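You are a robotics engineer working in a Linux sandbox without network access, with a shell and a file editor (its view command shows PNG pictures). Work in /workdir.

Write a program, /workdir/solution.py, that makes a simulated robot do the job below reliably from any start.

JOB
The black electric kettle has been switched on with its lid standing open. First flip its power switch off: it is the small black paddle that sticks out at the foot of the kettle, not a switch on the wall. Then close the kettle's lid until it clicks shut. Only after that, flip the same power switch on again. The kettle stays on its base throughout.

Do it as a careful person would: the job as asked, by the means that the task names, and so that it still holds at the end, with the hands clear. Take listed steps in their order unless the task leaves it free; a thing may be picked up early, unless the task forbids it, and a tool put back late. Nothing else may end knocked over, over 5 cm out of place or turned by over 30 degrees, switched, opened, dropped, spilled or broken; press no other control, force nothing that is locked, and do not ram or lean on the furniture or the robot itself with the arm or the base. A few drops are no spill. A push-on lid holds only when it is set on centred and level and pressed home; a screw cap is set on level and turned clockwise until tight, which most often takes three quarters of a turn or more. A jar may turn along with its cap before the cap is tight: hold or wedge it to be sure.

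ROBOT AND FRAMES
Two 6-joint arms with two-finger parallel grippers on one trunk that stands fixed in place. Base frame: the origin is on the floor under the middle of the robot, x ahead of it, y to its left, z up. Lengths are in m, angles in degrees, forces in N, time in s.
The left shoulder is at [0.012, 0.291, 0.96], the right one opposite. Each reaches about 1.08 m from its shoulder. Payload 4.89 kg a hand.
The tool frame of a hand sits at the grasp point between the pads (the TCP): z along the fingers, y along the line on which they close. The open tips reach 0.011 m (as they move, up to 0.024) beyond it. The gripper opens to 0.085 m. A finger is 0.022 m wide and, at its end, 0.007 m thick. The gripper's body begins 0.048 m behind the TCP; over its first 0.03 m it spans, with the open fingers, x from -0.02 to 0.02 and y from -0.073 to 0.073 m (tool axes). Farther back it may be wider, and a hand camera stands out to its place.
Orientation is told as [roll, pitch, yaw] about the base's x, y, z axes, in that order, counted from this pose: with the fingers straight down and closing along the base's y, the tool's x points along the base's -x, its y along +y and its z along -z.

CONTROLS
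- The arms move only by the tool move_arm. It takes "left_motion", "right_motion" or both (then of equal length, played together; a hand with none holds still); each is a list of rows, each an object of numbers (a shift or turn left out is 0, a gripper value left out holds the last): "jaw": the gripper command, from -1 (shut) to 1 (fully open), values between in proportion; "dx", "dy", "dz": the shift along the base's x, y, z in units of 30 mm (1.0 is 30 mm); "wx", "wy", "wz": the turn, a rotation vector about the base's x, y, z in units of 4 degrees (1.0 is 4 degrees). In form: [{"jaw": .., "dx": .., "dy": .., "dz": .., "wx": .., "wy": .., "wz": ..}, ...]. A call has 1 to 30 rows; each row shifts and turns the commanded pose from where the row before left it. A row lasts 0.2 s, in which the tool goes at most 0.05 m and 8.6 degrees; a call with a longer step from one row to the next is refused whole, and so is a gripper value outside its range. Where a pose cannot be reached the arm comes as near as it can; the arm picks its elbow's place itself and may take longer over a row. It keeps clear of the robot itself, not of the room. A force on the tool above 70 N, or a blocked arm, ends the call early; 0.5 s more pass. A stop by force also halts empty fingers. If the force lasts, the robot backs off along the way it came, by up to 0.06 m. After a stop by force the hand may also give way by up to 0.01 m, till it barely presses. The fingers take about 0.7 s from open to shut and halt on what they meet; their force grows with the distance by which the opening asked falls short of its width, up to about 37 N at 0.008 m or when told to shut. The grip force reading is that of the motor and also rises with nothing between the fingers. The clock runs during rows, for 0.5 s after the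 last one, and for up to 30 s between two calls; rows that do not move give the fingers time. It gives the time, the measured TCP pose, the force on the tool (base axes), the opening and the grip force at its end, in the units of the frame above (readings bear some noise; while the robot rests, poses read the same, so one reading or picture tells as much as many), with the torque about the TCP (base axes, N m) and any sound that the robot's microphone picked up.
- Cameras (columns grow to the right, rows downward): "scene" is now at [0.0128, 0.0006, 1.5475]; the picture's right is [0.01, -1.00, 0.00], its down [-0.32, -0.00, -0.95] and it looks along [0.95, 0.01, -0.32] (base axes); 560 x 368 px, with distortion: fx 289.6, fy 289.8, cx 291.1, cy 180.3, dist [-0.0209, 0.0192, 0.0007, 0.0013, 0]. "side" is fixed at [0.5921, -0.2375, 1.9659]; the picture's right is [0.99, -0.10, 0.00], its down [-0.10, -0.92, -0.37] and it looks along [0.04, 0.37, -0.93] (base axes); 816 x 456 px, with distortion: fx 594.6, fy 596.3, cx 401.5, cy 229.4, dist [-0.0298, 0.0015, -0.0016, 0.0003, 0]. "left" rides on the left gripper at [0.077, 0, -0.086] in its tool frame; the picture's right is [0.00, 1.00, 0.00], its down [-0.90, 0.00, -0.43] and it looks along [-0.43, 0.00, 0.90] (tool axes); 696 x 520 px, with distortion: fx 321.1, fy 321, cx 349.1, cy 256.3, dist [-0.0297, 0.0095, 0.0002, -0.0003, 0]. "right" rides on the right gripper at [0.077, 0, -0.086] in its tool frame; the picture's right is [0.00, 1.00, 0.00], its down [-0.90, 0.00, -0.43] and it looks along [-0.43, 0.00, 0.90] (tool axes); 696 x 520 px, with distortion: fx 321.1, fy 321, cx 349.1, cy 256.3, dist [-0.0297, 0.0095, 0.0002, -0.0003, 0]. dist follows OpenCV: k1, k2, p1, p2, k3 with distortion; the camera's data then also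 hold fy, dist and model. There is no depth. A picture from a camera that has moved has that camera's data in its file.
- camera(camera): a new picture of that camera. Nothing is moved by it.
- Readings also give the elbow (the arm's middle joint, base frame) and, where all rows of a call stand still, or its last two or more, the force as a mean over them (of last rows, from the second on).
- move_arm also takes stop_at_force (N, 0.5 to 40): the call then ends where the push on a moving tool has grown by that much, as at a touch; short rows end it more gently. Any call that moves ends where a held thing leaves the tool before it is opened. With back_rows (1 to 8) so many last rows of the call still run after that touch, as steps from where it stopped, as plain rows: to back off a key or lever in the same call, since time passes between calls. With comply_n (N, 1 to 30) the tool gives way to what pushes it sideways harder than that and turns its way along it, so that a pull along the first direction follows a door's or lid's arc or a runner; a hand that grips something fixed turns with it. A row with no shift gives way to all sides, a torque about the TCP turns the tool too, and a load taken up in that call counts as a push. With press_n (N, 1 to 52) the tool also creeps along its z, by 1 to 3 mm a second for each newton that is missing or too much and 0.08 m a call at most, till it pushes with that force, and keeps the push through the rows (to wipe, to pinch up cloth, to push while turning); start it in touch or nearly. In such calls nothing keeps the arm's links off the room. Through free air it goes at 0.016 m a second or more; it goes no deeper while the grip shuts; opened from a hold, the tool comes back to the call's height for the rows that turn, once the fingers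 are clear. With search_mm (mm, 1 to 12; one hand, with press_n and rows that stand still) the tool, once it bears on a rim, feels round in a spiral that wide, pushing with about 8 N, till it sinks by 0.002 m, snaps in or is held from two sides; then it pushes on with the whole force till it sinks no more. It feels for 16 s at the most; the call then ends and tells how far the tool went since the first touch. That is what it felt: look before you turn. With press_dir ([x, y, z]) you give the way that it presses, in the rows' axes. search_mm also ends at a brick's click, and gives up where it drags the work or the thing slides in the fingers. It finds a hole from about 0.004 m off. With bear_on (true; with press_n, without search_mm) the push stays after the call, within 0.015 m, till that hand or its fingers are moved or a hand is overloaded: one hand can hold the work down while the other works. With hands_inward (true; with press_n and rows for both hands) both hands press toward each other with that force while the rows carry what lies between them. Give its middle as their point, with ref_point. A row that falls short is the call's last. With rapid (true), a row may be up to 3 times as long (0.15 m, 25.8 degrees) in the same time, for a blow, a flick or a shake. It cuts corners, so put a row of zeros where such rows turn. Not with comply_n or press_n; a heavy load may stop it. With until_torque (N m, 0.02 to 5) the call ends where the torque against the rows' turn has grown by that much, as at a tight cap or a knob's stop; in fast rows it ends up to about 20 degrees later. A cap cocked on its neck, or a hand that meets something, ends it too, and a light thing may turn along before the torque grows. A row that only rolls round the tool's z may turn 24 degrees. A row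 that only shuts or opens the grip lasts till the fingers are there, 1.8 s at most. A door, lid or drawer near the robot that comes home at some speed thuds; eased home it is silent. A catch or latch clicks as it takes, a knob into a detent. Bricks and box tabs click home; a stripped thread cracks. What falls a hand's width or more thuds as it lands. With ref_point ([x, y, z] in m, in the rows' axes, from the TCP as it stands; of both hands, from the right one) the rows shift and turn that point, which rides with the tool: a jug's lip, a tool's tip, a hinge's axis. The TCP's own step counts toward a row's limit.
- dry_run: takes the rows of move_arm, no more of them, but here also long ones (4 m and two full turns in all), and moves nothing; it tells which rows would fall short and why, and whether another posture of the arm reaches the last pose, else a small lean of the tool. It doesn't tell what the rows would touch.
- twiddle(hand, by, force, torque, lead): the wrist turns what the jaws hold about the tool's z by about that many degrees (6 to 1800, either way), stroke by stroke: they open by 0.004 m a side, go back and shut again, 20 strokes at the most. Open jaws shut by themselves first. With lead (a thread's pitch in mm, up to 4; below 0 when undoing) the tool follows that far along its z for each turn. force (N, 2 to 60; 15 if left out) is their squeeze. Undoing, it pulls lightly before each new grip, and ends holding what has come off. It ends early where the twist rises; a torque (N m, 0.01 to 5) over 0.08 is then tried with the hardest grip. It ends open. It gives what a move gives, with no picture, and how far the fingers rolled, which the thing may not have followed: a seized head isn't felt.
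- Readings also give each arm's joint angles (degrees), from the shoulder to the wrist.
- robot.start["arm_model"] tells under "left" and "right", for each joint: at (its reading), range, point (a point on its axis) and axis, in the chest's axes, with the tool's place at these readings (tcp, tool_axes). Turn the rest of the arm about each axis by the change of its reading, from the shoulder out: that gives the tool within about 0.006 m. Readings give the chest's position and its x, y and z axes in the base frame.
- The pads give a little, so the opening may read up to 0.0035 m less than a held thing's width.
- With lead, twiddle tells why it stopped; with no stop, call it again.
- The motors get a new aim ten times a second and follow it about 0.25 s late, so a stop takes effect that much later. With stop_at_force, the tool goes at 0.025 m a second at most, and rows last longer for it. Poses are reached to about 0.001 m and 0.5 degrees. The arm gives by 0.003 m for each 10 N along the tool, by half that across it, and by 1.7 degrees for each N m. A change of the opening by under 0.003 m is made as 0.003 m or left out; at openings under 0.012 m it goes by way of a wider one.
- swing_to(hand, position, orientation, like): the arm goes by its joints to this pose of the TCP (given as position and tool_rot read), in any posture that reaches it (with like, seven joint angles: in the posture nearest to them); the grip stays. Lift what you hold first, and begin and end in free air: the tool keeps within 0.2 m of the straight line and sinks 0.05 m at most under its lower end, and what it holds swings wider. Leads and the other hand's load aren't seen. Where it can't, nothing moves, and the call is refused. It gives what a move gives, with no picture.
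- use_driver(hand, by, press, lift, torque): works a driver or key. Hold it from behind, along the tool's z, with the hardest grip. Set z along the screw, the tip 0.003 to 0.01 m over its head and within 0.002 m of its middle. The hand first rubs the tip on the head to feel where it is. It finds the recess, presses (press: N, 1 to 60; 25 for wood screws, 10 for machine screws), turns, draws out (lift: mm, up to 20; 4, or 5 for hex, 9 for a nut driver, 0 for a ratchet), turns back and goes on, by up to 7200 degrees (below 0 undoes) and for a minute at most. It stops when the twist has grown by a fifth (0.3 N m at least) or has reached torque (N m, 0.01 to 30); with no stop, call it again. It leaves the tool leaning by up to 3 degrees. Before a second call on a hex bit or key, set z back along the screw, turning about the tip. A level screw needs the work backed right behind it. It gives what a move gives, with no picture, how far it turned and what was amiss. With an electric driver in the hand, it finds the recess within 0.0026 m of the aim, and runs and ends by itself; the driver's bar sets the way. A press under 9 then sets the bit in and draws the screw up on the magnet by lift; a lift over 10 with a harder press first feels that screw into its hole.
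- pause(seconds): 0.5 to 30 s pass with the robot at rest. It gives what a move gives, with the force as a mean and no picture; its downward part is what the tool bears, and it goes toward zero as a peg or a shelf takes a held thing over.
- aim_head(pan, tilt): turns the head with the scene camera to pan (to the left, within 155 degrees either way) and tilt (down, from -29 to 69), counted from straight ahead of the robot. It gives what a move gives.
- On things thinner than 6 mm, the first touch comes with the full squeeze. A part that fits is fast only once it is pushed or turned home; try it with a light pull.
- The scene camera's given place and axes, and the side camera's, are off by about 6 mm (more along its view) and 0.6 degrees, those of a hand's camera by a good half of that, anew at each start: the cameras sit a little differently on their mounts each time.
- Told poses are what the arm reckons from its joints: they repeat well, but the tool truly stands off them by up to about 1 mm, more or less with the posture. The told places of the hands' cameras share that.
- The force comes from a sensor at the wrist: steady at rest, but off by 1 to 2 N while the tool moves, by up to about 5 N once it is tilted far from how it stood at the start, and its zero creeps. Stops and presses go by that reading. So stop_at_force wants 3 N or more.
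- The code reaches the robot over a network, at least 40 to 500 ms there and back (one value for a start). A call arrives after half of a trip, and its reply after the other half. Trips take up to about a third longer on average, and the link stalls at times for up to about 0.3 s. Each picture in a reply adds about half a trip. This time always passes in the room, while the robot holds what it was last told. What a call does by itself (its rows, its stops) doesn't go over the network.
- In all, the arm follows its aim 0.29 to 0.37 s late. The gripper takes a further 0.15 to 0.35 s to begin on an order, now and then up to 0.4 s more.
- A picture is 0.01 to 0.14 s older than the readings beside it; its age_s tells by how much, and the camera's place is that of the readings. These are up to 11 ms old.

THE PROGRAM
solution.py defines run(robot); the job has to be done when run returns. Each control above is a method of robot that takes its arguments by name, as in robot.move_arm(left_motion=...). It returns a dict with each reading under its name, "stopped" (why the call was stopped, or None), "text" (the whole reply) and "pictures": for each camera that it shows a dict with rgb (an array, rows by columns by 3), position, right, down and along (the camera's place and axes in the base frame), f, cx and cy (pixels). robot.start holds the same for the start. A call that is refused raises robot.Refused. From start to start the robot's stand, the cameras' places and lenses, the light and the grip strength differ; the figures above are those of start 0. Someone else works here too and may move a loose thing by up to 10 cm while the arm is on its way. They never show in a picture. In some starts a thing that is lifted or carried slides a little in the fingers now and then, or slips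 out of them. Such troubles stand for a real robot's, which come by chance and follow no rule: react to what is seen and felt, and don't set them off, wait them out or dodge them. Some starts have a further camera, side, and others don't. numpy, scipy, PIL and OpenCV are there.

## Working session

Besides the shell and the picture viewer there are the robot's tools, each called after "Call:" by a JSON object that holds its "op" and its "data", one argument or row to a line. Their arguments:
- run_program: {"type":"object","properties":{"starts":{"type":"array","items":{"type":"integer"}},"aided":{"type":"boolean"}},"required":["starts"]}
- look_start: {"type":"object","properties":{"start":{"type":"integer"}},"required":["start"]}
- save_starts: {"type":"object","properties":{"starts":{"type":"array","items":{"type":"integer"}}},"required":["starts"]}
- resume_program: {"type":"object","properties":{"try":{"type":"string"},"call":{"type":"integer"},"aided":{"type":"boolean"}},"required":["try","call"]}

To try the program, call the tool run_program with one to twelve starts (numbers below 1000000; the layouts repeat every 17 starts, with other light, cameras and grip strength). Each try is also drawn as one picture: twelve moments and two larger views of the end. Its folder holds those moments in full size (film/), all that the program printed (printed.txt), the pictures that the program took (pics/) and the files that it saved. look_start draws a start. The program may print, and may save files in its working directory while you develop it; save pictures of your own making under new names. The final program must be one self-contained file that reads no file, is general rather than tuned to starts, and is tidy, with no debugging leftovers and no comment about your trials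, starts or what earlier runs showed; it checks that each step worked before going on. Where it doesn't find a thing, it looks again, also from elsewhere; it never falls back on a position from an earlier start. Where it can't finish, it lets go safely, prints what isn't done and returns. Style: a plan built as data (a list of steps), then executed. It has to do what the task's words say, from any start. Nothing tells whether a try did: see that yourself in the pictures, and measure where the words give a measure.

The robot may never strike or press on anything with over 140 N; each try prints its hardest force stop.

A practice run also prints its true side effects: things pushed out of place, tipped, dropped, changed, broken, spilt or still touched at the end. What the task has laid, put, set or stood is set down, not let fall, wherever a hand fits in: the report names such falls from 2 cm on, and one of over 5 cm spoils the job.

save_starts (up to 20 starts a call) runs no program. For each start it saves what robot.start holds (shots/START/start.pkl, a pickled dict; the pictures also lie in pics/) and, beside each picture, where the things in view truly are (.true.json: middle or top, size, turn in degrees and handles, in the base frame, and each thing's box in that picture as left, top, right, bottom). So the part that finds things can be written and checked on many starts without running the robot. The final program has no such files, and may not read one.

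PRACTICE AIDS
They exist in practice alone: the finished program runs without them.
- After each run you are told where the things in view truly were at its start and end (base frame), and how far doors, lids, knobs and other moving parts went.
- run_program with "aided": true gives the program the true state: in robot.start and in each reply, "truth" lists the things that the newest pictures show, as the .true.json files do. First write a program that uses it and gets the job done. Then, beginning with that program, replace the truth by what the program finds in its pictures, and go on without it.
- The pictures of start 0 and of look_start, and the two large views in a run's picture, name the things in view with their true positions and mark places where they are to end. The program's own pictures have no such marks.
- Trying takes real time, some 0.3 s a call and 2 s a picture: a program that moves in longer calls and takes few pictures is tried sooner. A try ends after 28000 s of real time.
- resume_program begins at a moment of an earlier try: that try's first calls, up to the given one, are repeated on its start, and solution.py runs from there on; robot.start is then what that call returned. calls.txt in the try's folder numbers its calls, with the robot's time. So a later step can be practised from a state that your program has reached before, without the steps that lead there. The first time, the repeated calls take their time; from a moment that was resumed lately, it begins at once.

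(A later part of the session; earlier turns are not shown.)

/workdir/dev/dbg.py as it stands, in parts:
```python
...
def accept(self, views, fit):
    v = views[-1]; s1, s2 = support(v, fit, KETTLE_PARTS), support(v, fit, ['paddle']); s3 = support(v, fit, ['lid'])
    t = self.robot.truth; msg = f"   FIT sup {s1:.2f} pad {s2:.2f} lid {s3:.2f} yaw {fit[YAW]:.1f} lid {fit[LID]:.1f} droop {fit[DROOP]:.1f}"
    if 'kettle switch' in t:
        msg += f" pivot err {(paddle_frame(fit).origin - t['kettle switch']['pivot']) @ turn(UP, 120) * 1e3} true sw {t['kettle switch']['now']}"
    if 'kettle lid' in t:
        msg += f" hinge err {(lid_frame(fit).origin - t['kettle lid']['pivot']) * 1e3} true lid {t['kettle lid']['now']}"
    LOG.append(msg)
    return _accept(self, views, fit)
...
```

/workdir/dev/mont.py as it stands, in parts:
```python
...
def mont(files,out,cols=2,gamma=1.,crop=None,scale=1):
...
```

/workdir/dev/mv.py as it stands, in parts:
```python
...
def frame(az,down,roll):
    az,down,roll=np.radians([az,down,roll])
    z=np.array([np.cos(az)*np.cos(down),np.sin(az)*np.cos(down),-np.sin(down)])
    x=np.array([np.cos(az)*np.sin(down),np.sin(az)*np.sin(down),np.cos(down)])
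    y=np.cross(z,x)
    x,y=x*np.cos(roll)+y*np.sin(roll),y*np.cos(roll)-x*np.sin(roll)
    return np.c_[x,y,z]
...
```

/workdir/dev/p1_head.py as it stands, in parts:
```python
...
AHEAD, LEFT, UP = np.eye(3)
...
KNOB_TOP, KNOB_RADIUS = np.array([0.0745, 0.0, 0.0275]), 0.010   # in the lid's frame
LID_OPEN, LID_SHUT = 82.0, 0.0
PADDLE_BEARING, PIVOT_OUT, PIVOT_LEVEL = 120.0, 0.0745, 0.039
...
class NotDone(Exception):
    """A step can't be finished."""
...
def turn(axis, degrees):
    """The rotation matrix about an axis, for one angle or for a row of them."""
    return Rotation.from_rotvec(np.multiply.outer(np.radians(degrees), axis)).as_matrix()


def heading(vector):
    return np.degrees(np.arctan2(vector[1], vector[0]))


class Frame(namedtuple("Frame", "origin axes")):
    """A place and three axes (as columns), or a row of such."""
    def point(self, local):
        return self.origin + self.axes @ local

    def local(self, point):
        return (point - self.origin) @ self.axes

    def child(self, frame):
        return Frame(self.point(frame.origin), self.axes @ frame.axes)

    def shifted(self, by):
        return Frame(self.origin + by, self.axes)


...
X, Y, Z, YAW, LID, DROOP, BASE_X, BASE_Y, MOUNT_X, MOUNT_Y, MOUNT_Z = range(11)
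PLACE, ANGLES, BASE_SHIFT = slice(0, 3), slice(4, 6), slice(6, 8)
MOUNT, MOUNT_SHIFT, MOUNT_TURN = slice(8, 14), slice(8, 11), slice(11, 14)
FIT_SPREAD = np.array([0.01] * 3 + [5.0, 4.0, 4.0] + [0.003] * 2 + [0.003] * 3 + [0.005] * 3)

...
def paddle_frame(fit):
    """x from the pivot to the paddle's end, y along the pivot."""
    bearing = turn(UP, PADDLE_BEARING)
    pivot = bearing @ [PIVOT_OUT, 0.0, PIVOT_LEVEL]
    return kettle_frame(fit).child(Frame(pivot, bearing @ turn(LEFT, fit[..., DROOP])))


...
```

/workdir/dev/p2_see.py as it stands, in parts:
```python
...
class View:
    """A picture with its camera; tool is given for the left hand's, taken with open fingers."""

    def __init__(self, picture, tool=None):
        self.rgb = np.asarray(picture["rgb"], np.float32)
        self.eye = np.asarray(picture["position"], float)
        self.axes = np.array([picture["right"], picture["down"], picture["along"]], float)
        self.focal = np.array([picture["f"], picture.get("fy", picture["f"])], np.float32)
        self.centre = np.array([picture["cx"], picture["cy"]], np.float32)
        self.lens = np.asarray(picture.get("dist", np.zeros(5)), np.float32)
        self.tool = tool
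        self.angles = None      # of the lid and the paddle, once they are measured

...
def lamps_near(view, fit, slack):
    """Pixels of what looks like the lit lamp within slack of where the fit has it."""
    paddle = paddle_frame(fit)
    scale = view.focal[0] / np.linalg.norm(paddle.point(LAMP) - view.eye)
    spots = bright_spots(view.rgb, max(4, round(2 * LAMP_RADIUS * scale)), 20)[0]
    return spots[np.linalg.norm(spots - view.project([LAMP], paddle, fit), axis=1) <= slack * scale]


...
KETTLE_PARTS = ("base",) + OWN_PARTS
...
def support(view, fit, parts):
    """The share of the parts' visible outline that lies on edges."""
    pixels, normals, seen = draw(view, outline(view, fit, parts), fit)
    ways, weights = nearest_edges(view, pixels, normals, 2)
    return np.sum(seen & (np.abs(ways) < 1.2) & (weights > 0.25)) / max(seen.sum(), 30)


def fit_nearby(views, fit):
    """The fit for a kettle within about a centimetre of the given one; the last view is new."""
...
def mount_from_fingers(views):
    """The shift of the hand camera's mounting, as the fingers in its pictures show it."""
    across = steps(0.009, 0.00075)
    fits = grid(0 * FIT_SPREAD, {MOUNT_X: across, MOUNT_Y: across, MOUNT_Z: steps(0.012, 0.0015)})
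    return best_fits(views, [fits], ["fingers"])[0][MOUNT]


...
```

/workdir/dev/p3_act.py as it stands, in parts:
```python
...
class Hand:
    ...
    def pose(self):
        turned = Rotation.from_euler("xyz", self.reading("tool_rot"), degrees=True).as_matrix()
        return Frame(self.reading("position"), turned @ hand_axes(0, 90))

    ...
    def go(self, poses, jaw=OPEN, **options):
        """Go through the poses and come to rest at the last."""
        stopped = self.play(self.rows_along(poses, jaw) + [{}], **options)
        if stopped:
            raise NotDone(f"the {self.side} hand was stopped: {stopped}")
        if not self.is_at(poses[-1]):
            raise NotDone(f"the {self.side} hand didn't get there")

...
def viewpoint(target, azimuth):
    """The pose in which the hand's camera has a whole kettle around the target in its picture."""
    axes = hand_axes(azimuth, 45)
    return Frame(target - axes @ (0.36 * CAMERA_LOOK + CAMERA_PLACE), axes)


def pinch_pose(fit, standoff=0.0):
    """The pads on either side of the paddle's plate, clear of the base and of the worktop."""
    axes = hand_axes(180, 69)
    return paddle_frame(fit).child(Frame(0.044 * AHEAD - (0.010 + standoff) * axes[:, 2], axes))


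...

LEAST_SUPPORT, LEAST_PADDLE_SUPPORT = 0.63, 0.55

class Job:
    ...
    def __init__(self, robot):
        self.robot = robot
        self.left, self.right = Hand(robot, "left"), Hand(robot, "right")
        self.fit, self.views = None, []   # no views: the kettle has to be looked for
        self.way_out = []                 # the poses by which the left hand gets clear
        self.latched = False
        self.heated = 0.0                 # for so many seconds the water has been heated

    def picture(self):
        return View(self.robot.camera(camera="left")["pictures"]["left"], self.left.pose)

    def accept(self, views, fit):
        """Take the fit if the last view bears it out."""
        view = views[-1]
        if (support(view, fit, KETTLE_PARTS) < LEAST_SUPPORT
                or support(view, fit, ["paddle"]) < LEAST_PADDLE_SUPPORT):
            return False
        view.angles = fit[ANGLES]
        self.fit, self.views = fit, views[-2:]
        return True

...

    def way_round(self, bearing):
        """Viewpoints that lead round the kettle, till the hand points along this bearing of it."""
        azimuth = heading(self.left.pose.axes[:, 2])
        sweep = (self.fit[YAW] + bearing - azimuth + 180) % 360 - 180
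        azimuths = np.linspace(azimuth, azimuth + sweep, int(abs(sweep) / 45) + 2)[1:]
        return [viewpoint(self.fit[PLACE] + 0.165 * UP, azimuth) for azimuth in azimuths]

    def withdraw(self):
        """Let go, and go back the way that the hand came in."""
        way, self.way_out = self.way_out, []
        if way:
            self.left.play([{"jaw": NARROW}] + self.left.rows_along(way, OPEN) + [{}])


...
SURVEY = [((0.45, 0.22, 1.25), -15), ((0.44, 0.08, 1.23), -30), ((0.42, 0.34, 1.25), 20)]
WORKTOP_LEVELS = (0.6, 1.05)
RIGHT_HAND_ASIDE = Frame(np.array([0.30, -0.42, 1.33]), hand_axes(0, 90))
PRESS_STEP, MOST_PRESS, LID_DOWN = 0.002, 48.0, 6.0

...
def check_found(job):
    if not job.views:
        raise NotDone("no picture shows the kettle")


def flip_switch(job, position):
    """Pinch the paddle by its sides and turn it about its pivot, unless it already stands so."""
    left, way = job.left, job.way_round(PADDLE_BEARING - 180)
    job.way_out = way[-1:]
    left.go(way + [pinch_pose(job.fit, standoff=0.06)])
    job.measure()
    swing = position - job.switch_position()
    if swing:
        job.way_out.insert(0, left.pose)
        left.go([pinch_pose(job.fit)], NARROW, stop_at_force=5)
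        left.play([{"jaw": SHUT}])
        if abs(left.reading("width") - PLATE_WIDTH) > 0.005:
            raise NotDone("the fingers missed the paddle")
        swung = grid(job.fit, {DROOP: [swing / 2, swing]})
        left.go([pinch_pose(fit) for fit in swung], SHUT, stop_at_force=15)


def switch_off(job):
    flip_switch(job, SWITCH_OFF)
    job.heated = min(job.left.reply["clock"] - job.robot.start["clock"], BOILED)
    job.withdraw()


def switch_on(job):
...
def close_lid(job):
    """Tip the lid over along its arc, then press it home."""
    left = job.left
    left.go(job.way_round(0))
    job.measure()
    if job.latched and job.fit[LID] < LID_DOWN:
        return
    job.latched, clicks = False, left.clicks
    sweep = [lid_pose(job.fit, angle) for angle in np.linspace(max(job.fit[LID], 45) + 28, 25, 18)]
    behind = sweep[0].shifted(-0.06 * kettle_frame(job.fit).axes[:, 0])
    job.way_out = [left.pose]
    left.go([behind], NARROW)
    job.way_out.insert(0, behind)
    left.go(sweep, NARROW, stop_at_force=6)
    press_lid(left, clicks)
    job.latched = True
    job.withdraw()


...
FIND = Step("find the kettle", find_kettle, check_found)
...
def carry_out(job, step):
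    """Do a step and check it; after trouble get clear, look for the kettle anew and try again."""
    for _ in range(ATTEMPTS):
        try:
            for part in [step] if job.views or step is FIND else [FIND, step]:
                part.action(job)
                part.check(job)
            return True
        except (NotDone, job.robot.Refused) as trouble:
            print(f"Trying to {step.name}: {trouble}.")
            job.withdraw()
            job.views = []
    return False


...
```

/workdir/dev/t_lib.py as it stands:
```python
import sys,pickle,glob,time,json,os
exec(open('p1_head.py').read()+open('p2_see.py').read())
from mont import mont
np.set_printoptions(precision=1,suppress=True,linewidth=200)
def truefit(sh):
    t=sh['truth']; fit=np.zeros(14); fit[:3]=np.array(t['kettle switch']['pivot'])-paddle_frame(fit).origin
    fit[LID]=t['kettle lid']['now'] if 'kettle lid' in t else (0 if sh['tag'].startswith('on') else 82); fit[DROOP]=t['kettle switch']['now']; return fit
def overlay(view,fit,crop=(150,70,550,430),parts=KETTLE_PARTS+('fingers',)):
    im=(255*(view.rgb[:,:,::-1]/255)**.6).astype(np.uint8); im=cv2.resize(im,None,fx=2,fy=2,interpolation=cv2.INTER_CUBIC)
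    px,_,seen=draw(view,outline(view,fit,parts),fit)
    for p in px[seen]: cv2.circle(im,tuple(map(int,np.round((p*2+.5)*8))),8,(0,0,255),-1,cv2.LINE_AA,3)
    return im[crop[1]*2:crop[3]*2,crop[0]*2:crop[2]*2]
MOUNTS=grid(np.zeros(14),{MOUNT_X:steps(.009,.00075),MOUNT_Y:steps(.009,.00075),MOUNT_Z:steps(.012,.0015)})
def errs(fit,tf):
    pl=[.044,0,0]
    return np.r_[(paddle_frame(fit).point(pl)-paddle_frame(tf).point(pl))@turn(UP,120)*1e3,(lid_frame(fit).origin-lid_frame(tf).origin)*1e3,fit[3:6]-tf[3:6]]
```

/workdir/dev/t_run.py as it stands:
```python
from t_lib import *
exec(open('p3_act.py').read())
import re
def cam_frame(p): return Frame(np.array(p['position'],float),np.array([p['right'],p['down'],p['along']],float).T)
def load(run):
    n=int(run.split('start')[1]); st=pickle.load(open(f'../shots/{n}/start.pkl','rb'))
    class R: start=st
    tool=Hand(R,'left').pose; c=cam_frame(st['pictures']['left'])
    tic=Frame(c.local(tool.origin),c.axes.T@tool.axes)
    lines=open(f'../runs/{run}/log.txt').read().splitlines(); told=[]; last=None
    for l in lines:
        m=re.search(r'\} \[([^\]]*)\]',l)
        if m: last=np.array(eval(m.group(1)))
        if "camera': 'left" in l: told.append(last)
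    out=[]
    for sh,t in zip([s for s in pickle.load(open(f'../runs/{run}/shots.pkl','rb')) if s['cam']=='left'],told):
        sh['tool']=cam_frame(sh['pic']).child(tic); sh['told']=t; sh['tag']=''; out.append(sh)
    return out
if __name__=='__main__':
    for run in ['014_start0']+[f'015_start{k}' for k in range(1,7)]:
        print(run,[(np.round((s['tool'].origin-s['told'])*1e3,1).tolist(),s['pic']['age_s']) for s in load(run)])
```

```bash
cd /workdir/dev; cat > t_replay.py <<'EOF'
from t_run import *
def replay(run, show=None, verbose=True):
    shots=load(run); views=[]; fit=None; ims=[]; res=[]
    for k,sh in enumerate(shots):
        v=View(sh['pic'],sh['tool']); t=sh['truth']
        near=sh['tool'].origin[2]<1.1
        az=heading(sh['tool'].axes[:,2])
        if fit is None:
            tf=truefit(sh); fit=tf.copy(); fit[:3]+=[.003,-.002,.002]; fit[MOUNT]=mount_from_fingers([v])
        vs=views+[v]; f=fit_nearby(vs,fit); v.angles=f[ANGLES]; views=vs[-2:]; fit=f
        r=dict(k=k,near=near,az=az,sup=support(v,f,KETTLE_PARTS),pad=support(v,f,['paddle']),body=support(v,f,['body']),base=support(v,f,['base']),lid=support(v,f,['lid']),droop=f[DROOP]-t['kettle switch']['now'],lidang=f[LID],err=(paddle_frame(f).origin-t['kettle switch']['pivot'])@turn(UP,120)*1e3,lamps=len(lamps_near(v,f,.008)),on=t['kettle switch']['now']>7)
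        res.append(r)
        if verbose: print(run,k,'near' if near else 'far ',f"az {az:4.0f} sup {r['sup']:.2f} pad {r['pad']:.2f} body {r['body']:.2f} base {r['base']:.2f} lid {r['lid']:.2f} droop err {r['droop']:5.1f} lid {r['lidang']:.1f} lamps {r['lamps']} on {r['on']}",r['err'])
        if show and k in show: ims.append(overlay(v,f,crop=(100,40,600,440)))
    return ims,res
if __name__=='__main__':
    a,_=replay('015_start3',[1,4]); b,_=replay('015_start5',[1]); c,_=replay('015_start4',[6])
    mont(a+b+c,'/workdir/pics/r1.png',2,scale=.8)
EOF
python t_replay.py
```

```text
015_start3 0 far  az  -18 sup 0.84 pad 0.98 body 0.75 base 0.88 lid 0.88 droop err   0.7 lid 82.4 lamps 1 on True [-2.2 -0.8 -1.3]
015_start3 1 near az  -61 sup 0.84 pad 0.80 body 0.84 base 0.89 lid 0.00 droop err  -0.0 lid 82.4 lamps 1 on True [-1.3  0.2 -1. ]
015_start3 2 far  az  -18 sup 0.88 pad 1.00 body 0.79 base 0.92 lid 0.92 droop err  -0.3 lid 82.1 lamps 1 on True [-1.3  0.2 -1. ]
015_start3 3 near az  -61 sup 0.87 pad 0.84 body 0.87 base 0.89 lid 0.00 droop err   0.5 lid 82.1 lamps 1 on True [-1.  -0.1 -0.8]
015_start3 4 far  az  -60 sup 0.66 pad 0.80 body 0.60 base 0.90 lid 0.54 droop err   0.8 lid 82.0 lamps 0 on False [ 0.9 -0.1 -0.5]
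015_start3 5 far  az   -1 sup 0.83 pad 0.82 body 0.78 base 0.98 lid 0.85 droop err  -0.1 lid 81.9 lamps 0 on False [ 1.2 -0.2 -0.3]
015_start3 6 far  az   -1 sup 0.85 pad 0.82 body 0.88 base 0.98 lid 0.74 droop err   0.4 lid 1.6 lamps 0 on False [ 1.1 -0.4 -0.2]
015_start3 7 near az  -61 sup 0.80 pad 0.82 body 0.72 base 0.84 lid 0.00 droop err  -0.1 lid 1.6 lamps 0 on False [ 1.1 -0.4 -0.4]
015_start3 8 far  az  -60 sup 0.72 pad 0.75 body 0.67 base 0.90 lid 0.67 droop err  -0.2 lid 0.0 lamps 1 on True [ 1.3 -0.4 -0.3]
015_start5 0 far  az  -18 sup 0.82 pad 0.93 body 0.70 base 0.90 lid 0.91 droop err   0.8 lid 82.7 lamps 1 on True [-1.3 -0.3 -1.7]
015_start5 1 near az  -61 sup 0.82 pad 0.73 body 0.83 base 0.89 lid 0.00 droop err   2.9 lid 82.7 lamps 1 on True [-1.1  0.8 -0.3]
015_start5 2 far  az  -61 sup 0.66 pad 0.61 body 0.69 base 0.90 lid 0.47 droop err  -2.3 lid 81.6 lamps 0 on False [ 0.2  2.  -0. ]
015_start5 3 far  az   -2 sup 0.88 pad 0.86 body 0.82 base 0.98 lid 0.93 droop err  -0.1 lid 81.3 lamps 0 on False [0.9 0.8 0.1]
015_start5 4 far  az   -1 sup 0.80 pad 0.80 body 0.85 base 0.96 lid 0.60 droop err   0.6 lid 1.2 lamps 0 on False [ 0.5 -0.  -0.3]
015_start5 5 near az  -61 sup 0.76 pad 0.73 body 0.70 base 0.86 lid 0.00 droop err  -0.5 lid 1.2 lamps 0 on False [ 0.2  0.5 -0.3]
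015_start5 6 far  az  -62 sup 0.75 pad 0.80 body 0.72 base 0.90 lid 0.67 droop err  -0.8 lid 0.1 lamps 1 on True [0.6 0.5 0.2]
015_start4 0 far  az  -20 sup 0.84 pad 1.00 body 0.75 base 0.90 lid 0.84 droop err   0.7 lid 81.4 lamps 1 on True [-4.8 -0.6 -0.6]
015_start4 1 near az  -61 sup 0.90 pad 0.93 body 0.91 base 0.87 lid 0.00 droop err   0.3 lid 81.4 lamps 1 on True [-2.1  1.2 -1.2]
015_start4 2 far  az  -61 sup 0.73 pad 0.93 body 0.65 base 0.90 lid 0.64 droop err  -2.2 lid 81.8 lamps 0 on False [ 0.2  1.5 -0.6]
015_start4 3 far  az   -1 sup 0.87 pad 0.86 body 0.80 base 0.96 lid 0.94 droop err  -0.5 lid 81.1 lamps 0 on False [ 1.   1.3 -0.4]
015_start4 4 far  az   -1 sup 0.89 pad 0.84 body 0.92 base 0.94 lid 0.85 droop err  -0.3 lid 1.9 lamps 0 on False [ 0.6 -0.2 -0.6]
015_start4 5 near az  -61 sup 0.81 pad 0.86 body 0.69 base 0.86 lid 0.00 droop err  -0.3 lid 1.9 lamps 0 on False [ 0.7  0.5 -1. ]
015_start4 6 far  az  -61 sup 0.81 pad 0.95 body 0.79 base 0.83 lid 0.74 droop err  -5.0 lid 0.1 lamps 1 on True [ 1.   0.4 -0.6]
```

View /workdir/pics/r1.png

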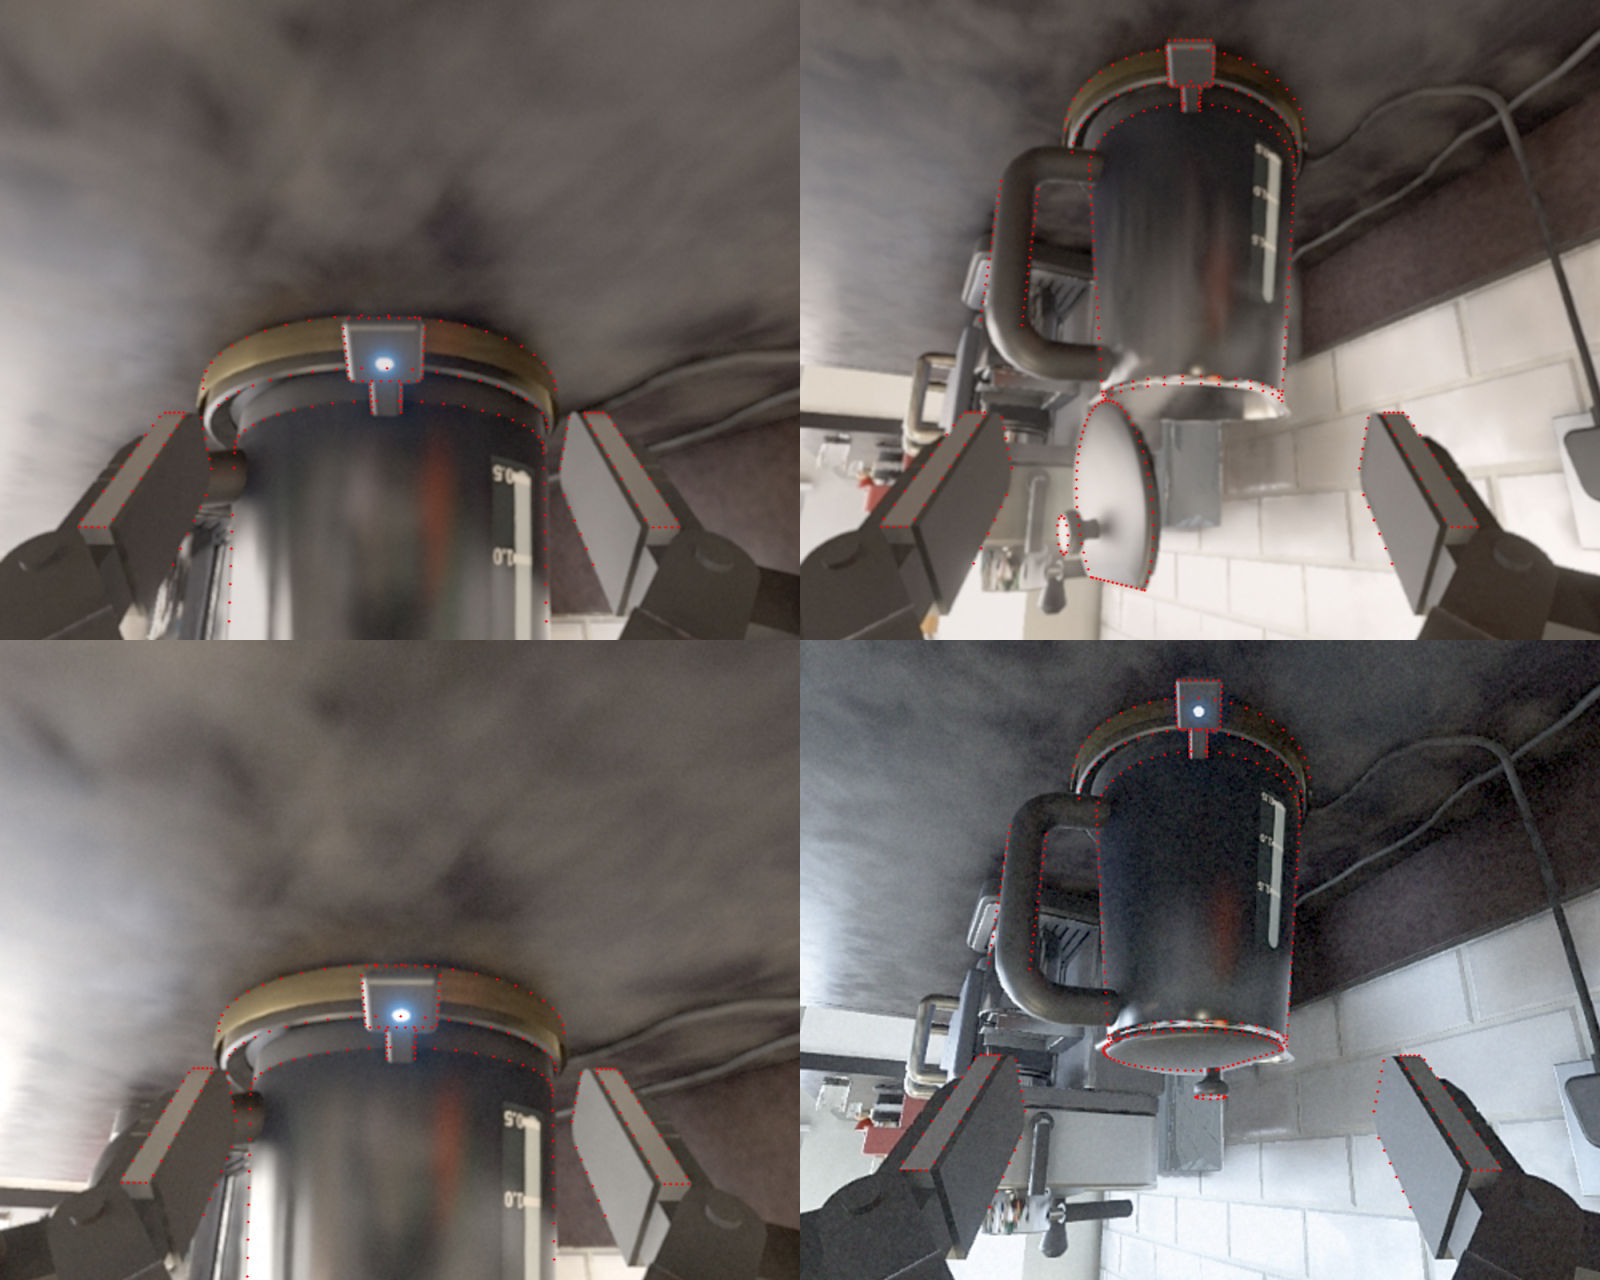

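```bash
cd /workdir/dev; python - <<'EOF'
from t_run import *
np.set_printoptions(precision=1,suppress=True)
for run in ['014_start0']+[f'015_start{k}' for k in range(1,7)]:
    S=load(run); p0=np.array(S[0]['truth']['kettle switch']['pivot']); h0=np.array(S[0]['truth']['kettle lid']['pivot'])
    print(run,[((np.array(s['truth']['kettle switch']['pivot'])-p0)*1e3).round(1).tolist()[:2] for s in S]); print('      hinge',[((np.array(s['truth']['kettle lid']['pivot'])-h0)*1e3).round(1).tolist()[:2] for s in S])
print(S[0]['truth']['kettle switch'])
EOF
grep -E "rows (1|3) " ../runs/015_start{1,2,3,4,5,6}/log.txt | grep -E "0\.9[45][0-9]*\] F" | cut -c9-150
```

```text
014_start0 [[0.0, 0.0], [0.0, 0.0], [0.0, -1.0], [0.0, -1.0], [0.0, -1.0], [0.0, -1.0], [0.0, -1.0]]
      hinge [[0.0, 0.0], [0.0, 0.0], [1.0, 0.0], [1.0, 0.0], [0.0, 0.0], [0.0, 0.0], [1.0, 0.0]]
015_start1 [[0.0, 0.0], [0.0, 0.0], [1.0, -1.0], [1.0, -1.0], [1.0, -1.0], [1.0, -1.0], [1.0, -1.0], [1.0, -1.0], [1.0, -1.0], [1.0, -1.0]]
      hinge [[0.0, 0.0], [0.0, 0.0], [1.0, 0.0], [1.0, 0.0], [1.0, 0.0], [1.0, 0.0], [1.0, 0.0], [1.0, 0.0], [1.0, 0.0], [1.0, 0.0]]
015_start2 [[0.0, 0.0], [0.0, 0.0], [1.0, 0.0], [1.0, 0.0], [0.0, -1.0], [0.0, -1.0], [1.0, -1.0]]
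      hinge [[0.0, 0.0], [0.0, 0.0], [1.0, 0.0], [1.0, 0.0], [0.0, 0.0], [0.0, 0.0], [1.0, 0.0]]
015_start3 [[0.0, 0.0], [0.0, 0.0], [0.0, 0.0], [0.0, 0.0], [1.0, -1.0], [1.0, -1.0], [1.0, -1.0], [1.0, -1.0], [1.0, -1.0]]
      hinge [[0.0, 0.0], [0.0, 0.0], [0.0, 0.0], [0.0, 0.0], [1.0, 0.0], [1.0, 0.0], [1.0, 0.0], [1.0, 0.0], [1.0, 0.0]]
015_start4 [[0.0, 0.0], [0.0, 0.0], [1.0, -1.0], [1.0, -1.0], [0.0, -1.0], [0.0, -1.0], [0.0, -1.0]]
      hinge [[0.0, 0.0], [0.0, 0.0], [1.0, 0.0], [1.0, 0.0], [1.0, 0.0], [1.0, 0.0], [1.0, 0.0]]
015_start5 [[0.0, 0.0], [0.0, 0.0], [2.0, 0.0], [2.0, 0.0], [1.0, 0.0], [1.0, 0.0], [1.0, 0.0]]
      hinge [[0.0, 0.0], [0.0, 0.0], [1.0, 1.0], [1.0, 1.0], [1.0, 1.0], [1.0, 1.0], [1.0, 1.0]]
015_start6 [[0.0, 0.0], [0.0, 0.0], [0.0, 0.0], [0.0, 0.0], [0.0, 0.0], [0.0, 0.0], [1.0, -1.0]]
      hinge [[0.0, 0.0], [0.0, 0.0], [1.0, 0.0], [1.0, 0.0], [1.0, 0.0], [1.0, 0.0], [1.0, 0.0]]
{'name': 'kettle switch', 'centre': [0.854, 0.024, 0.94], 'handles': [[0.851, 0.029, 0.942]], 'moves': 'turns', 'axis': [-0.87, -0.5, -0.01], 'pivot': [0.873, -0.009, 0.949], 'now': 14.0, 'shut_open': [0.0, 14.0]}
015_start1/log.txt:10.1 move_arm rows 3 {'stop_at_force': 5} [0.75, 0.0324, 0.9465] F [-0.2, 0.8, -1.1] w 0.0492 None []
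015_start1/log.txt:12.3 move_arm rows 1 {} [0.75, 0.0327, 0.9467] F [-0.9, 0.9, -1.2] w 0.026 None []
015_start1/log.txt:13.9 move_arm rows 3 {'stop_at_force': 15} [0.7517, 0.032, 0.9585] F [-0.2, 0.9, -2.9] w 0.0255 None ['heard: click']
015_start1/log.txt:775.3 move_arm rows 3 {'stop_at_force': 5} [0.7515, 0.0336, 0.9588] F [0.1, -0.2, -0.5] w 0.0492 None []
015_start1/log.txt:777.3 move_arm rows 1 {} [0.7513, 0.0336, 0.9589] F [-1.3, -0.1, 0.3] w 0.0255 None []
015_start1/log.txt:778.9 move_arm rows 3 {'stop_at_force': 15} [0.7511, 0.0343, 0.9468] F [0.7, -1.4, -1.7] w 0.0255 None ['heard: click']
015_start2/log.txt:10.5 move_arm rows 3 {'stop_at_force': 5} [0.7998, 0.0314, 0.946] F [-0.3, -0.2, -0.2] w 0.0491 None []
015_start2/log.txt:12.9 move_arm rows 1 {} [0.7998, 0.0315, 0.9462] F [-1.3, -0.1, 0.2] w 0.0259 None []
015_start2/log.txt:14.6 move_arm rows 3 {'stop_at_force': 15} [0.8008, 0.0312, 0.9574] F [0.4, 0.9, -0.8] w 0.0257 None ['heard: click']
015_start2/log.txt:61.2 move_arm rows 3 {'stop_at_force': 5} [0.8001, 0.033, 0.9584] F [-0.3, -0.4, -0.1] w 0.0489 None []
015_start2/log.txt:63.7 move_arm rows 1 {} [0.7998, 0.0327, 0.9584] F [-0.9, -1.5, -0.1] w 0.0259 None []
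015_start2/log.txt:65.3 move_arm rows 3 {'stop_at_force': 15} [0.7998, 0.0336, 0.9462] F [-0.9, 0.8, 0.2] w 0.0259 None ['heard: click']
015_start3/log.txt:19.3 move_arm rows 3 {'stop_at_force': 5} [0.8499, 0.0323, 0.9468] F [-0.6, 0.5, 0.6] w 0.0487 None []
015_start3/log.txt:21.2 move_arm rows 1 {} [0.8497, 0.0322, 0.9469] F [-1.8, -0.1, 0.9] w 0.0255 None []
015_start3/log.txt:22.6 move_arm rows 3 {'stop_at_force': 15} [0.8504, 0.0318, 0.9577] F [-2.9, 1.2, 1.2] w 0.0255 None ['heard: click']
015_start3/log.txt:678.5 move_arm rows 3 {'stop_at_force': 5} [0.8507, 0.0321, 0.9593] F [-1.1, 0.2, 0.5] w 0.0487 None []
015_start3/log.txt:680.8 move_arm rows 1 {} [0.8505, 0.032, 0.9595] F [-1.5, -0.6, 0.4] w 0.0261 None []
015_start3/log.txt:682.3 move_arm rows 3 {'stop_at_force': 15} [0.8503, 0.033, 0.9476] F [-1.9, -2.9, 0.6] w 0.0261 None ['heard: click']
015_start4/log.txt:9.8 move_arm rows 3 {'stop_at_force': 5} [0.7494, 0.0316, 0.9457] F [-0.7, -0.3, 2.1] w 0.0491 None []
015_start4/log.txt:12.1 move_arm rows 1 {} [0.7494, 0.0318, 0.9456] F [0.4, -0.5, 2.2] w 0.026 None []
015_start4/log.txt:13.6 move_arm rows 3 {'stop_at_force': 15} [0.7503, 0.031, 0.957] F [-3.2, 3.1, 1.2] w 0.0257 None ['heard: click']
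015_start4/log.txt:52.5 move_arm rows 3 {'stop_at_force': 5} [0.7495, 0.0322, 0.9581] F [-1.0, 0.4, 1.4] w 0.0491 None []
015_start4/log.txt:54.6 move_arm rows 1 {} [0.7494, 0.0322, 0.9582] F [-1.5, -0.2, 1.4] w 0.026 None []
015_start4/log.txt:56.2 move_arm rows 3 {'stop_at_force': 15} [0.7494, 0.0329, 0.9462] F [1.3, 0.8, 2.1] w 0.026 None ['heard: click']
015_start5/log.txt:9.7 move_arm rows 3 {'stop_at_force': 5} [0.8014, 0.0318, 0.9426] F [-0.1, 0.5, 3.9] w 0.0491 None []
015_start5/log.txt:11.3 move_arm rows 1 {} [0.8009, 0.0314, 0.9429] F [-1.4, -1.7, 3.8] w 0.0256 None []
015_start5/log.txt:13.6 move_arm rows 3 {'stop_at_force': 15} [0.8021, 0.0318, 0.9545] F [0.1, 0.3, -1.3] w 0.0256 None ['heard: click']
015_start5/log.txt:55.9 move_arm rows 3 {'stop_at_force': 5} [0.8012, 0.0323, 0.9581] F [0.4, -0.5, 2.5] w 0.0491 None []
015_start5/log.txt:57.4 move_arm rows 1 {} [0.8011, 0.0324, 0.9582] F [1.1, -0.1, 2.4] w 0.0256 None []
015_start5/log.txt:58.9 move_arm rows 3 {'stop_at_force': 15} [0.801, 0.0332, 0.9466] F [2.3, -1.9, 3.3] w 0.0256 None ['heard: click']
015_start6/log.txt:11.0 move_arm rows 3 {'stop_at_force': 5} [0.8496, 0.0329, 0.9457] F [1.0, -2.4, -0.3] w 0.0493 None []
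015_start6/log.txt:12.7 move_arm rows 1 {} [0.8494, 0.0327, 0.946] F [-0.3, -2.5, 0.5] w 0.0256 None []
015_start6/log.txt:14.3 move_arm rows 3 {'stop_at_force': 15} [0.8498, 0.0322, 0.9574] F [0.4, -0.2, 0.9] w 0.0256 None ['heard: click']
015_start6/log.txt:58.0 move_arm rows 3 {'stop_at_force': 5} [0.8498, 0.0331, 0.958] F [0.9, -0.5, -0.2] w 0.049 None []
015_start6/log.txt:59.9 move_arm rows 1 {} [0.8495, 0.0331, 0.958] F [-1.5, -1.5, 0.4] w 0.0259 None []
015_start6/log.txt:61.6 move_arm rows 3 {'stop_at_force': 15} [0.8496, 0.0336, 0.9459] F [1.9, -2.9, 0.3] w 0.0259 None ['heard: click']
```

```bash
cd /workdir; cp solution.py dev/last_dbg.py; tail -3 runs/014_start0/calls.txt; cat > solution.py <<'EOF'
import time
def run(robot):
    r = robot.pause(seconds=0.5)
    while r['clock'] < 80:
        time.sleep(1.5)
        r = robot.pause(seconds=0.5)
        print(r['clock'], [x for x in r['text'].splitlines() if x.startswith('heard')], [t['now'] for t in (r['truth'] if isinstance(r['truth'], list) else r['truth']['things']) if t['name'] == 'kettle switch'])
EOF
```

```text
29 54.6 s move_arm
30 58.3 s move_arm
31 58.4 s camera
```

Call:
{"op": "resume_program", "data": {
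  "try": "014_start0",
  "call": 31,
  "aided": true
}}

```text
start 0: the program ran to its end; ended at 80 s after 9 calls; force stops 0; side effects: none; picture: runs/016_start0/film.png
truly, at the start (base frame, m): kettle switch middle [0.854, 0.024, 0.94], turned to 14.0 degrees (shut 0.0, open 14.0); kettle lid middle [0.853, -0.074, 1.183], turned to 81.9 degrees (shut 0.0, open 82.0)
truly, at the end (base frame, m): kettle switch middle [0.854, 0.024, 0.949], turned to 0.0 degrees (shut 0.0, open 14.0); kettle lid middle [0.904, -0.074, 1.125], turned to -0.0 degrees (shut 0.0, open 82.0); electric kettle middle [0.876, -0.073, 1.024], turned 179.0 degrees; espresso machine plug middle [1.12, 0.146, 1.166], turned -90.0 degrees; kettle plug middle [1.12, 0.072, 1.166], turned -90.0 degrees; kettle socket switch middle [1.129, 0.072, 1.204], turned to 14.0 degrees (shut 0.0, open 14.0); wooden canister lid middle [0.9, 0.418, 1.034], turned -90.0 degrees; kettle base middle [0.905, -0.078, 0.921], turned 90.0 degrees; kettle cord middle [1.07, 0.051, 0.974]; orange canister middle [0.9, 0.418, 0.971], turned -76.0 degrees; brew head clamp lever middle [0.855, -0.263, 1.182], turned to 0.0 degrees (shut 0.0, open 80.0); espresso machine cord middle [1.098, -0.017, 0.949]; glass cupboard lower left flap middle [0.828, 0.19, 1.599], turned to 0.0 degrees (shut 0.0, open 88.0); espresso machine power button middle [0.776, -0.311, 1.162], slid to -0.0 (shut 0.0, open 0.003); wooden canister lid middle [0.9, 0.517, 1.034], turned -90.0 degrees
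truly, parts that move: kettle switch turns from 0 (shut) to 14 (open) degrees: 14 at the start, 0 to 14 on the way, 0 at the end; kettle lid turns from 0 (shut) to 82 (open) degrees: 81.9 at the start, -0 to 81.9 on the way, -0 at the end; brew head clamp lever turns from 0 (shut) to 80 (open) degrees: 0 at the start, 0 to 0 on the way, 0 at the end; glass cupboard lower left flap turns from 0 (shut) to 88 (open) degrees: 0 at the start, 0 to 0 on the way, 0 at the end; pan top drawer slides from 0 (shut) to 445 (open) mm: 0 at the start, 0 to 0 on the way, 0 at the end; brew head seal slides from 0 (shut) to 12 (open) mm: 0 at the start, 0 to 0 on the way, 0 at the end; steam wand turns from 0 (shut) to 55 (open) degrees: 0 at the start, 0 to 0 on the way, 0 at the end; kettle socket switch turns from 0 (shut) to 14 (open) degrees: 14 at the start, 14 to 14 on the way, 14 at the end
62.1 [] [14.0]
64.6 [] [14.0]
67.2 [] [14.0]
69.7 [] [14.0]
72.3 ['heard: click'] [0.0]
74.9 [] [0.0]
77.4 [] [0.0]
80.0 [] [0.0]
```

```bash
cd /workdir; cat > solution.py <<'EOF'
def run(robot):
    r = robot.pause(seconds=0.5)
    r = robot.pause(seconds=69.3 - r['clock'])
    print(r['clock'], [t['now'] for t in (r['truth'] if isinstance(r['truth'], list) else r['truth']['things']) if t['name'] == 'kettle switch'])
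EOF
```

```text
(no output)
```

Call:
{"op": "resume_program", "data": {
  "try": "014_start0",
  "call": 31,
  "aided": true
}}

```text
start 0: the program ran to its end; ended at 70 s after 2 calls; force stops 0; side effects: none; picture: runs/017_start0/film.png
truly, at the start (base frame, m): kettle switch middle [0.854, 0.024, 0.94], turned to 14.0 degrees (shut 0.0, open 14.0); kettle lid middle [0.853, -0.074, 1.183], turned to 81.9 degrees (shut 0.0, open 82.0)
truly, at the end (base frame, m): kettle switch middle [0.855, 0.023, 0.939], turned to 14.0 degrees (shut 0.0, open 14.0); kettle lid middle [0.904, -0.074, 1.125], turned to -0.0 degrees (shut 0.0, open 82.0); electric kettle middle [0.876, -0.073, 1.024], turned 179.0 degrees; espresso machine plug middle [1.12, 0.146, 1.166], turned -90.0 degrees; kettle plug middle [1.12, 0.072, 1.166], turned -90.0 degrees; kettle socket switch middle [1.129, 0.072, 1.204], turned to 14.0 degrees (shut 0.0, open 14.0); wooden canister lid middle [0.9, 0.418, 1.034], turned -90.0 degrees; kettle base middle [0.905, -0.078, 0.921], turned 90.0 degrees; kettle cord middle [1.07, 0.051, 0.974]; orange canister middle [0.9, 0.418, 0.971], turned -76.0 degrees; brew head clamp lever middle [0.855, -0.263, 1.182], turned to 0.0 degrees (shut 0.0, open 80.0); espresso machine cord middle [1.098, -0.017, 0.949]; glass cupboard lower left flap middle [0.828, 0.19, 1.599], turned to 0.0 degrees (shut 0.0, open 88.0); espresso machine power button middle [0.776, -0.311, 1.162], slid to -0.0 (shut 0.0, open 0.003); wooden canister lid middle [0.9, 0.517, 1.034], turned -90.0 degrees
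truly, parts that move: kettle switch turns from 0 (shut) to 14 (open) degrees: 14 at the start, 14 to 14 on the way, 14 at the end; kettle lid turns from 0 (shut) to 82 (open) degrees: 81.9 at the start, -0 to 81.9 on the way, -0 at the end; kettle socket switch turns from 0 (shut) to 14 (open) degrees: 14 at the start, 14 to 14 on the way, 14 at the end; brew head clamp lever turns from 0 (shut) to 80 (open) degrees: 0 at the start, 0 to 0 on the way, 0 at the end; glass cupboard lower left flap turns from 0 (shut) to 88 (open) degrees: 0 at the start, 0 to 0 on the way, 0 at the end; espresso machine power button slides from 0 (shut) to 3 (open) mm: -0 at the start, -0 to -0 on the way, -0 at the end
69.9 [14.0]
```

```bash
cd /workdir; python - <<'EOF'
s=open('dev/p1_head.py').read()
s=s.replace('''        return Frame(self.point(frame.origin), self.axes @ frame.axes)
''','''        return Frame(self.point(frame.origin), self.axes @ frame.axes)

    def relative(self, frame):
        return Frame(self.local(frame.origin), self.axes.T @ frame.axes)
''')
s=s.replace("[5.0, 4.0, 4.0]","[5.0, 4.0, 1.0]")
s=s.replace("LID_OPEN, LID_SHUT = 82.0, 0.0","LID_OPEN = 82.0")
open('dev/p1_head.py','w').write(s)

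s=open('dev/p2_see.py').read()
s=s.replace('''    """A picture with its camera; tool is given for the left hand's, taken with open fingers."""

    def __init__(self, picture, tool=None):''','''    """A picture with its camera. For a hand's camera, tool is the open gripper in its axes."""

    def __init__(self, picture, tool=None):''')
s=s.replace('''        self.tool = tool
''','''        self.camera = Frame(self.eye, self.axes.T)
        self.tool = tool and self.camera.child(tool)
''')
open('dev/p2_see.py','w').write(s)

s=open('dev/p3_act.py').read()
s=s.replace('''        self.fit, self.views = None, []   # no views: the kettle has to be looked for
        self.way_out = []                 # the poses by which the left hand gets clear
        self.latched = False
        self.heated = 0.0                 # for so many seconds the water has been heated

    def picture(self):
        return View(self.robot.camera(camera="left")["pictures"]["left"], self.left.pose)
''','''        self.tool = View(robot.start["pictures"]["left"]).camera.relative(self.left.pose)
        self.fit, self.found = None, False
        self.views = []         # the last ones since the kettle was touched
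        self.way_out = []       # the poses by which the left hand gets clear
        self.latched = False
        self.heated = 0.0       # for so many seconds the water has been heated

    def picture(self):
        return View(self.robot.camera(camera="left")["pictures"]["left"], self.tool)
''')
s=s.replace('''        self.fit, self.views = fit, views[-2:]
''','''        self.fit, self.found, self.views = fit, True, views[-2:]
''')
s=s.replace('''    def way_round(self, bearing):
        """Viewpoints that lead round the kettle, till the hand points along this bearing of it."""
        azimuth = heading(self.left.pose.axes[:, 2])
        sweep = (self.fit[YAW] + bearing - azimuth + 180) % 360 - 180
        azimuths = np.linspace(azimuth, azimuth + sweep, int(abs(sweep) / 45) + 2)[1:]
        return [viewpoint(self.fit[PLACE] + 0.165 * UP, azimuth) for azimuth in azimuths]
''','''    def viewpoint(self, bearing):
        """The viewpoint at which the hand points along this bearing of the kettle."""
        return viewpoint(self.fit[PLACE] + 0.165 * UP, self.fit[YAW] + bearing)

    def way_round(self, bearing):
        """Viewpoints that lead round the kettle from where the hand is."""
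        sweep = (self.fit[YAW] + bearing - heading(self.left.pose.axes[:, 2]) + 180) % 360 - 180
        to_go = np.linspace(sweep, 0, int(abs(sweep) / 45) + 2)[1:]
        return [self.viewpoint(bearing - angle) for angle in to_go]
''')
s=s.replace('''        way, self.way_out = self.way_out, []
        if way:''','''        way, self.way_out, self.views = self.way_out, [], []
        if way:''')
s=s.replace('''    if not job.views:
        raise NotDone("no picture''','''    if not job.found:
        raise NotDone("no picture''')
s=s.replace('''    left, way = job.left, job.way_round(PADDLE_BEARING - 180)
    job.way_out = way[-1:]
    left.go(way + [pinch_pose(job.fit, standoff=0.06)])
''','''    left = job.left
    job.way_out = [job.viewpoint(FACING_PADDLE), job.viewpoint(BESIDE_PADDLE)]
    left.go(job.way_round(FACING_PADDLE) + [pinch_pose(job.fit, standoff=0.06)])
''')
s=s.replace('''    left.go(job.way_round(0))''','''    left.go(job.way_round(BEHIND_LID))''')
s=s.replace('''WORKTOP_LEVELS = (0.6, 1.05)
''','''WORKTOP_LEVELS = (0.6, 1.05)
FACING_PADDLE, BESIDE_PADDLE, BEHIND_LID = PADDLE_BEARING - 180, PADDLE_BEARING - 140, 0.0
''')
s=s.replace('''[step] if job.views or step is FIND else [FIND, step]''','''[step] if job.found or step is FIND else [FIND, step]''')
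s=s.replace('''            job.withdraw()
            job.views = []
''','''            job.withdraw()
            job.found = False
''')
s=s.replace("LEAST_SUPPORT, LEAST_PADDLE_SUPPORT = 0.63, 0.55","LEAST_SUPPORT, LEAST_PADDLE_SUPPORT = 0.62, 0.5")
open('dev/p3_act.py','w').write(s)
EOF
cat dev/p1_head.py dev/p2_see.py dev/p3_act.py dev/dbg.py > solution.py; python -c "import solution"
```

```text
(no output)
```

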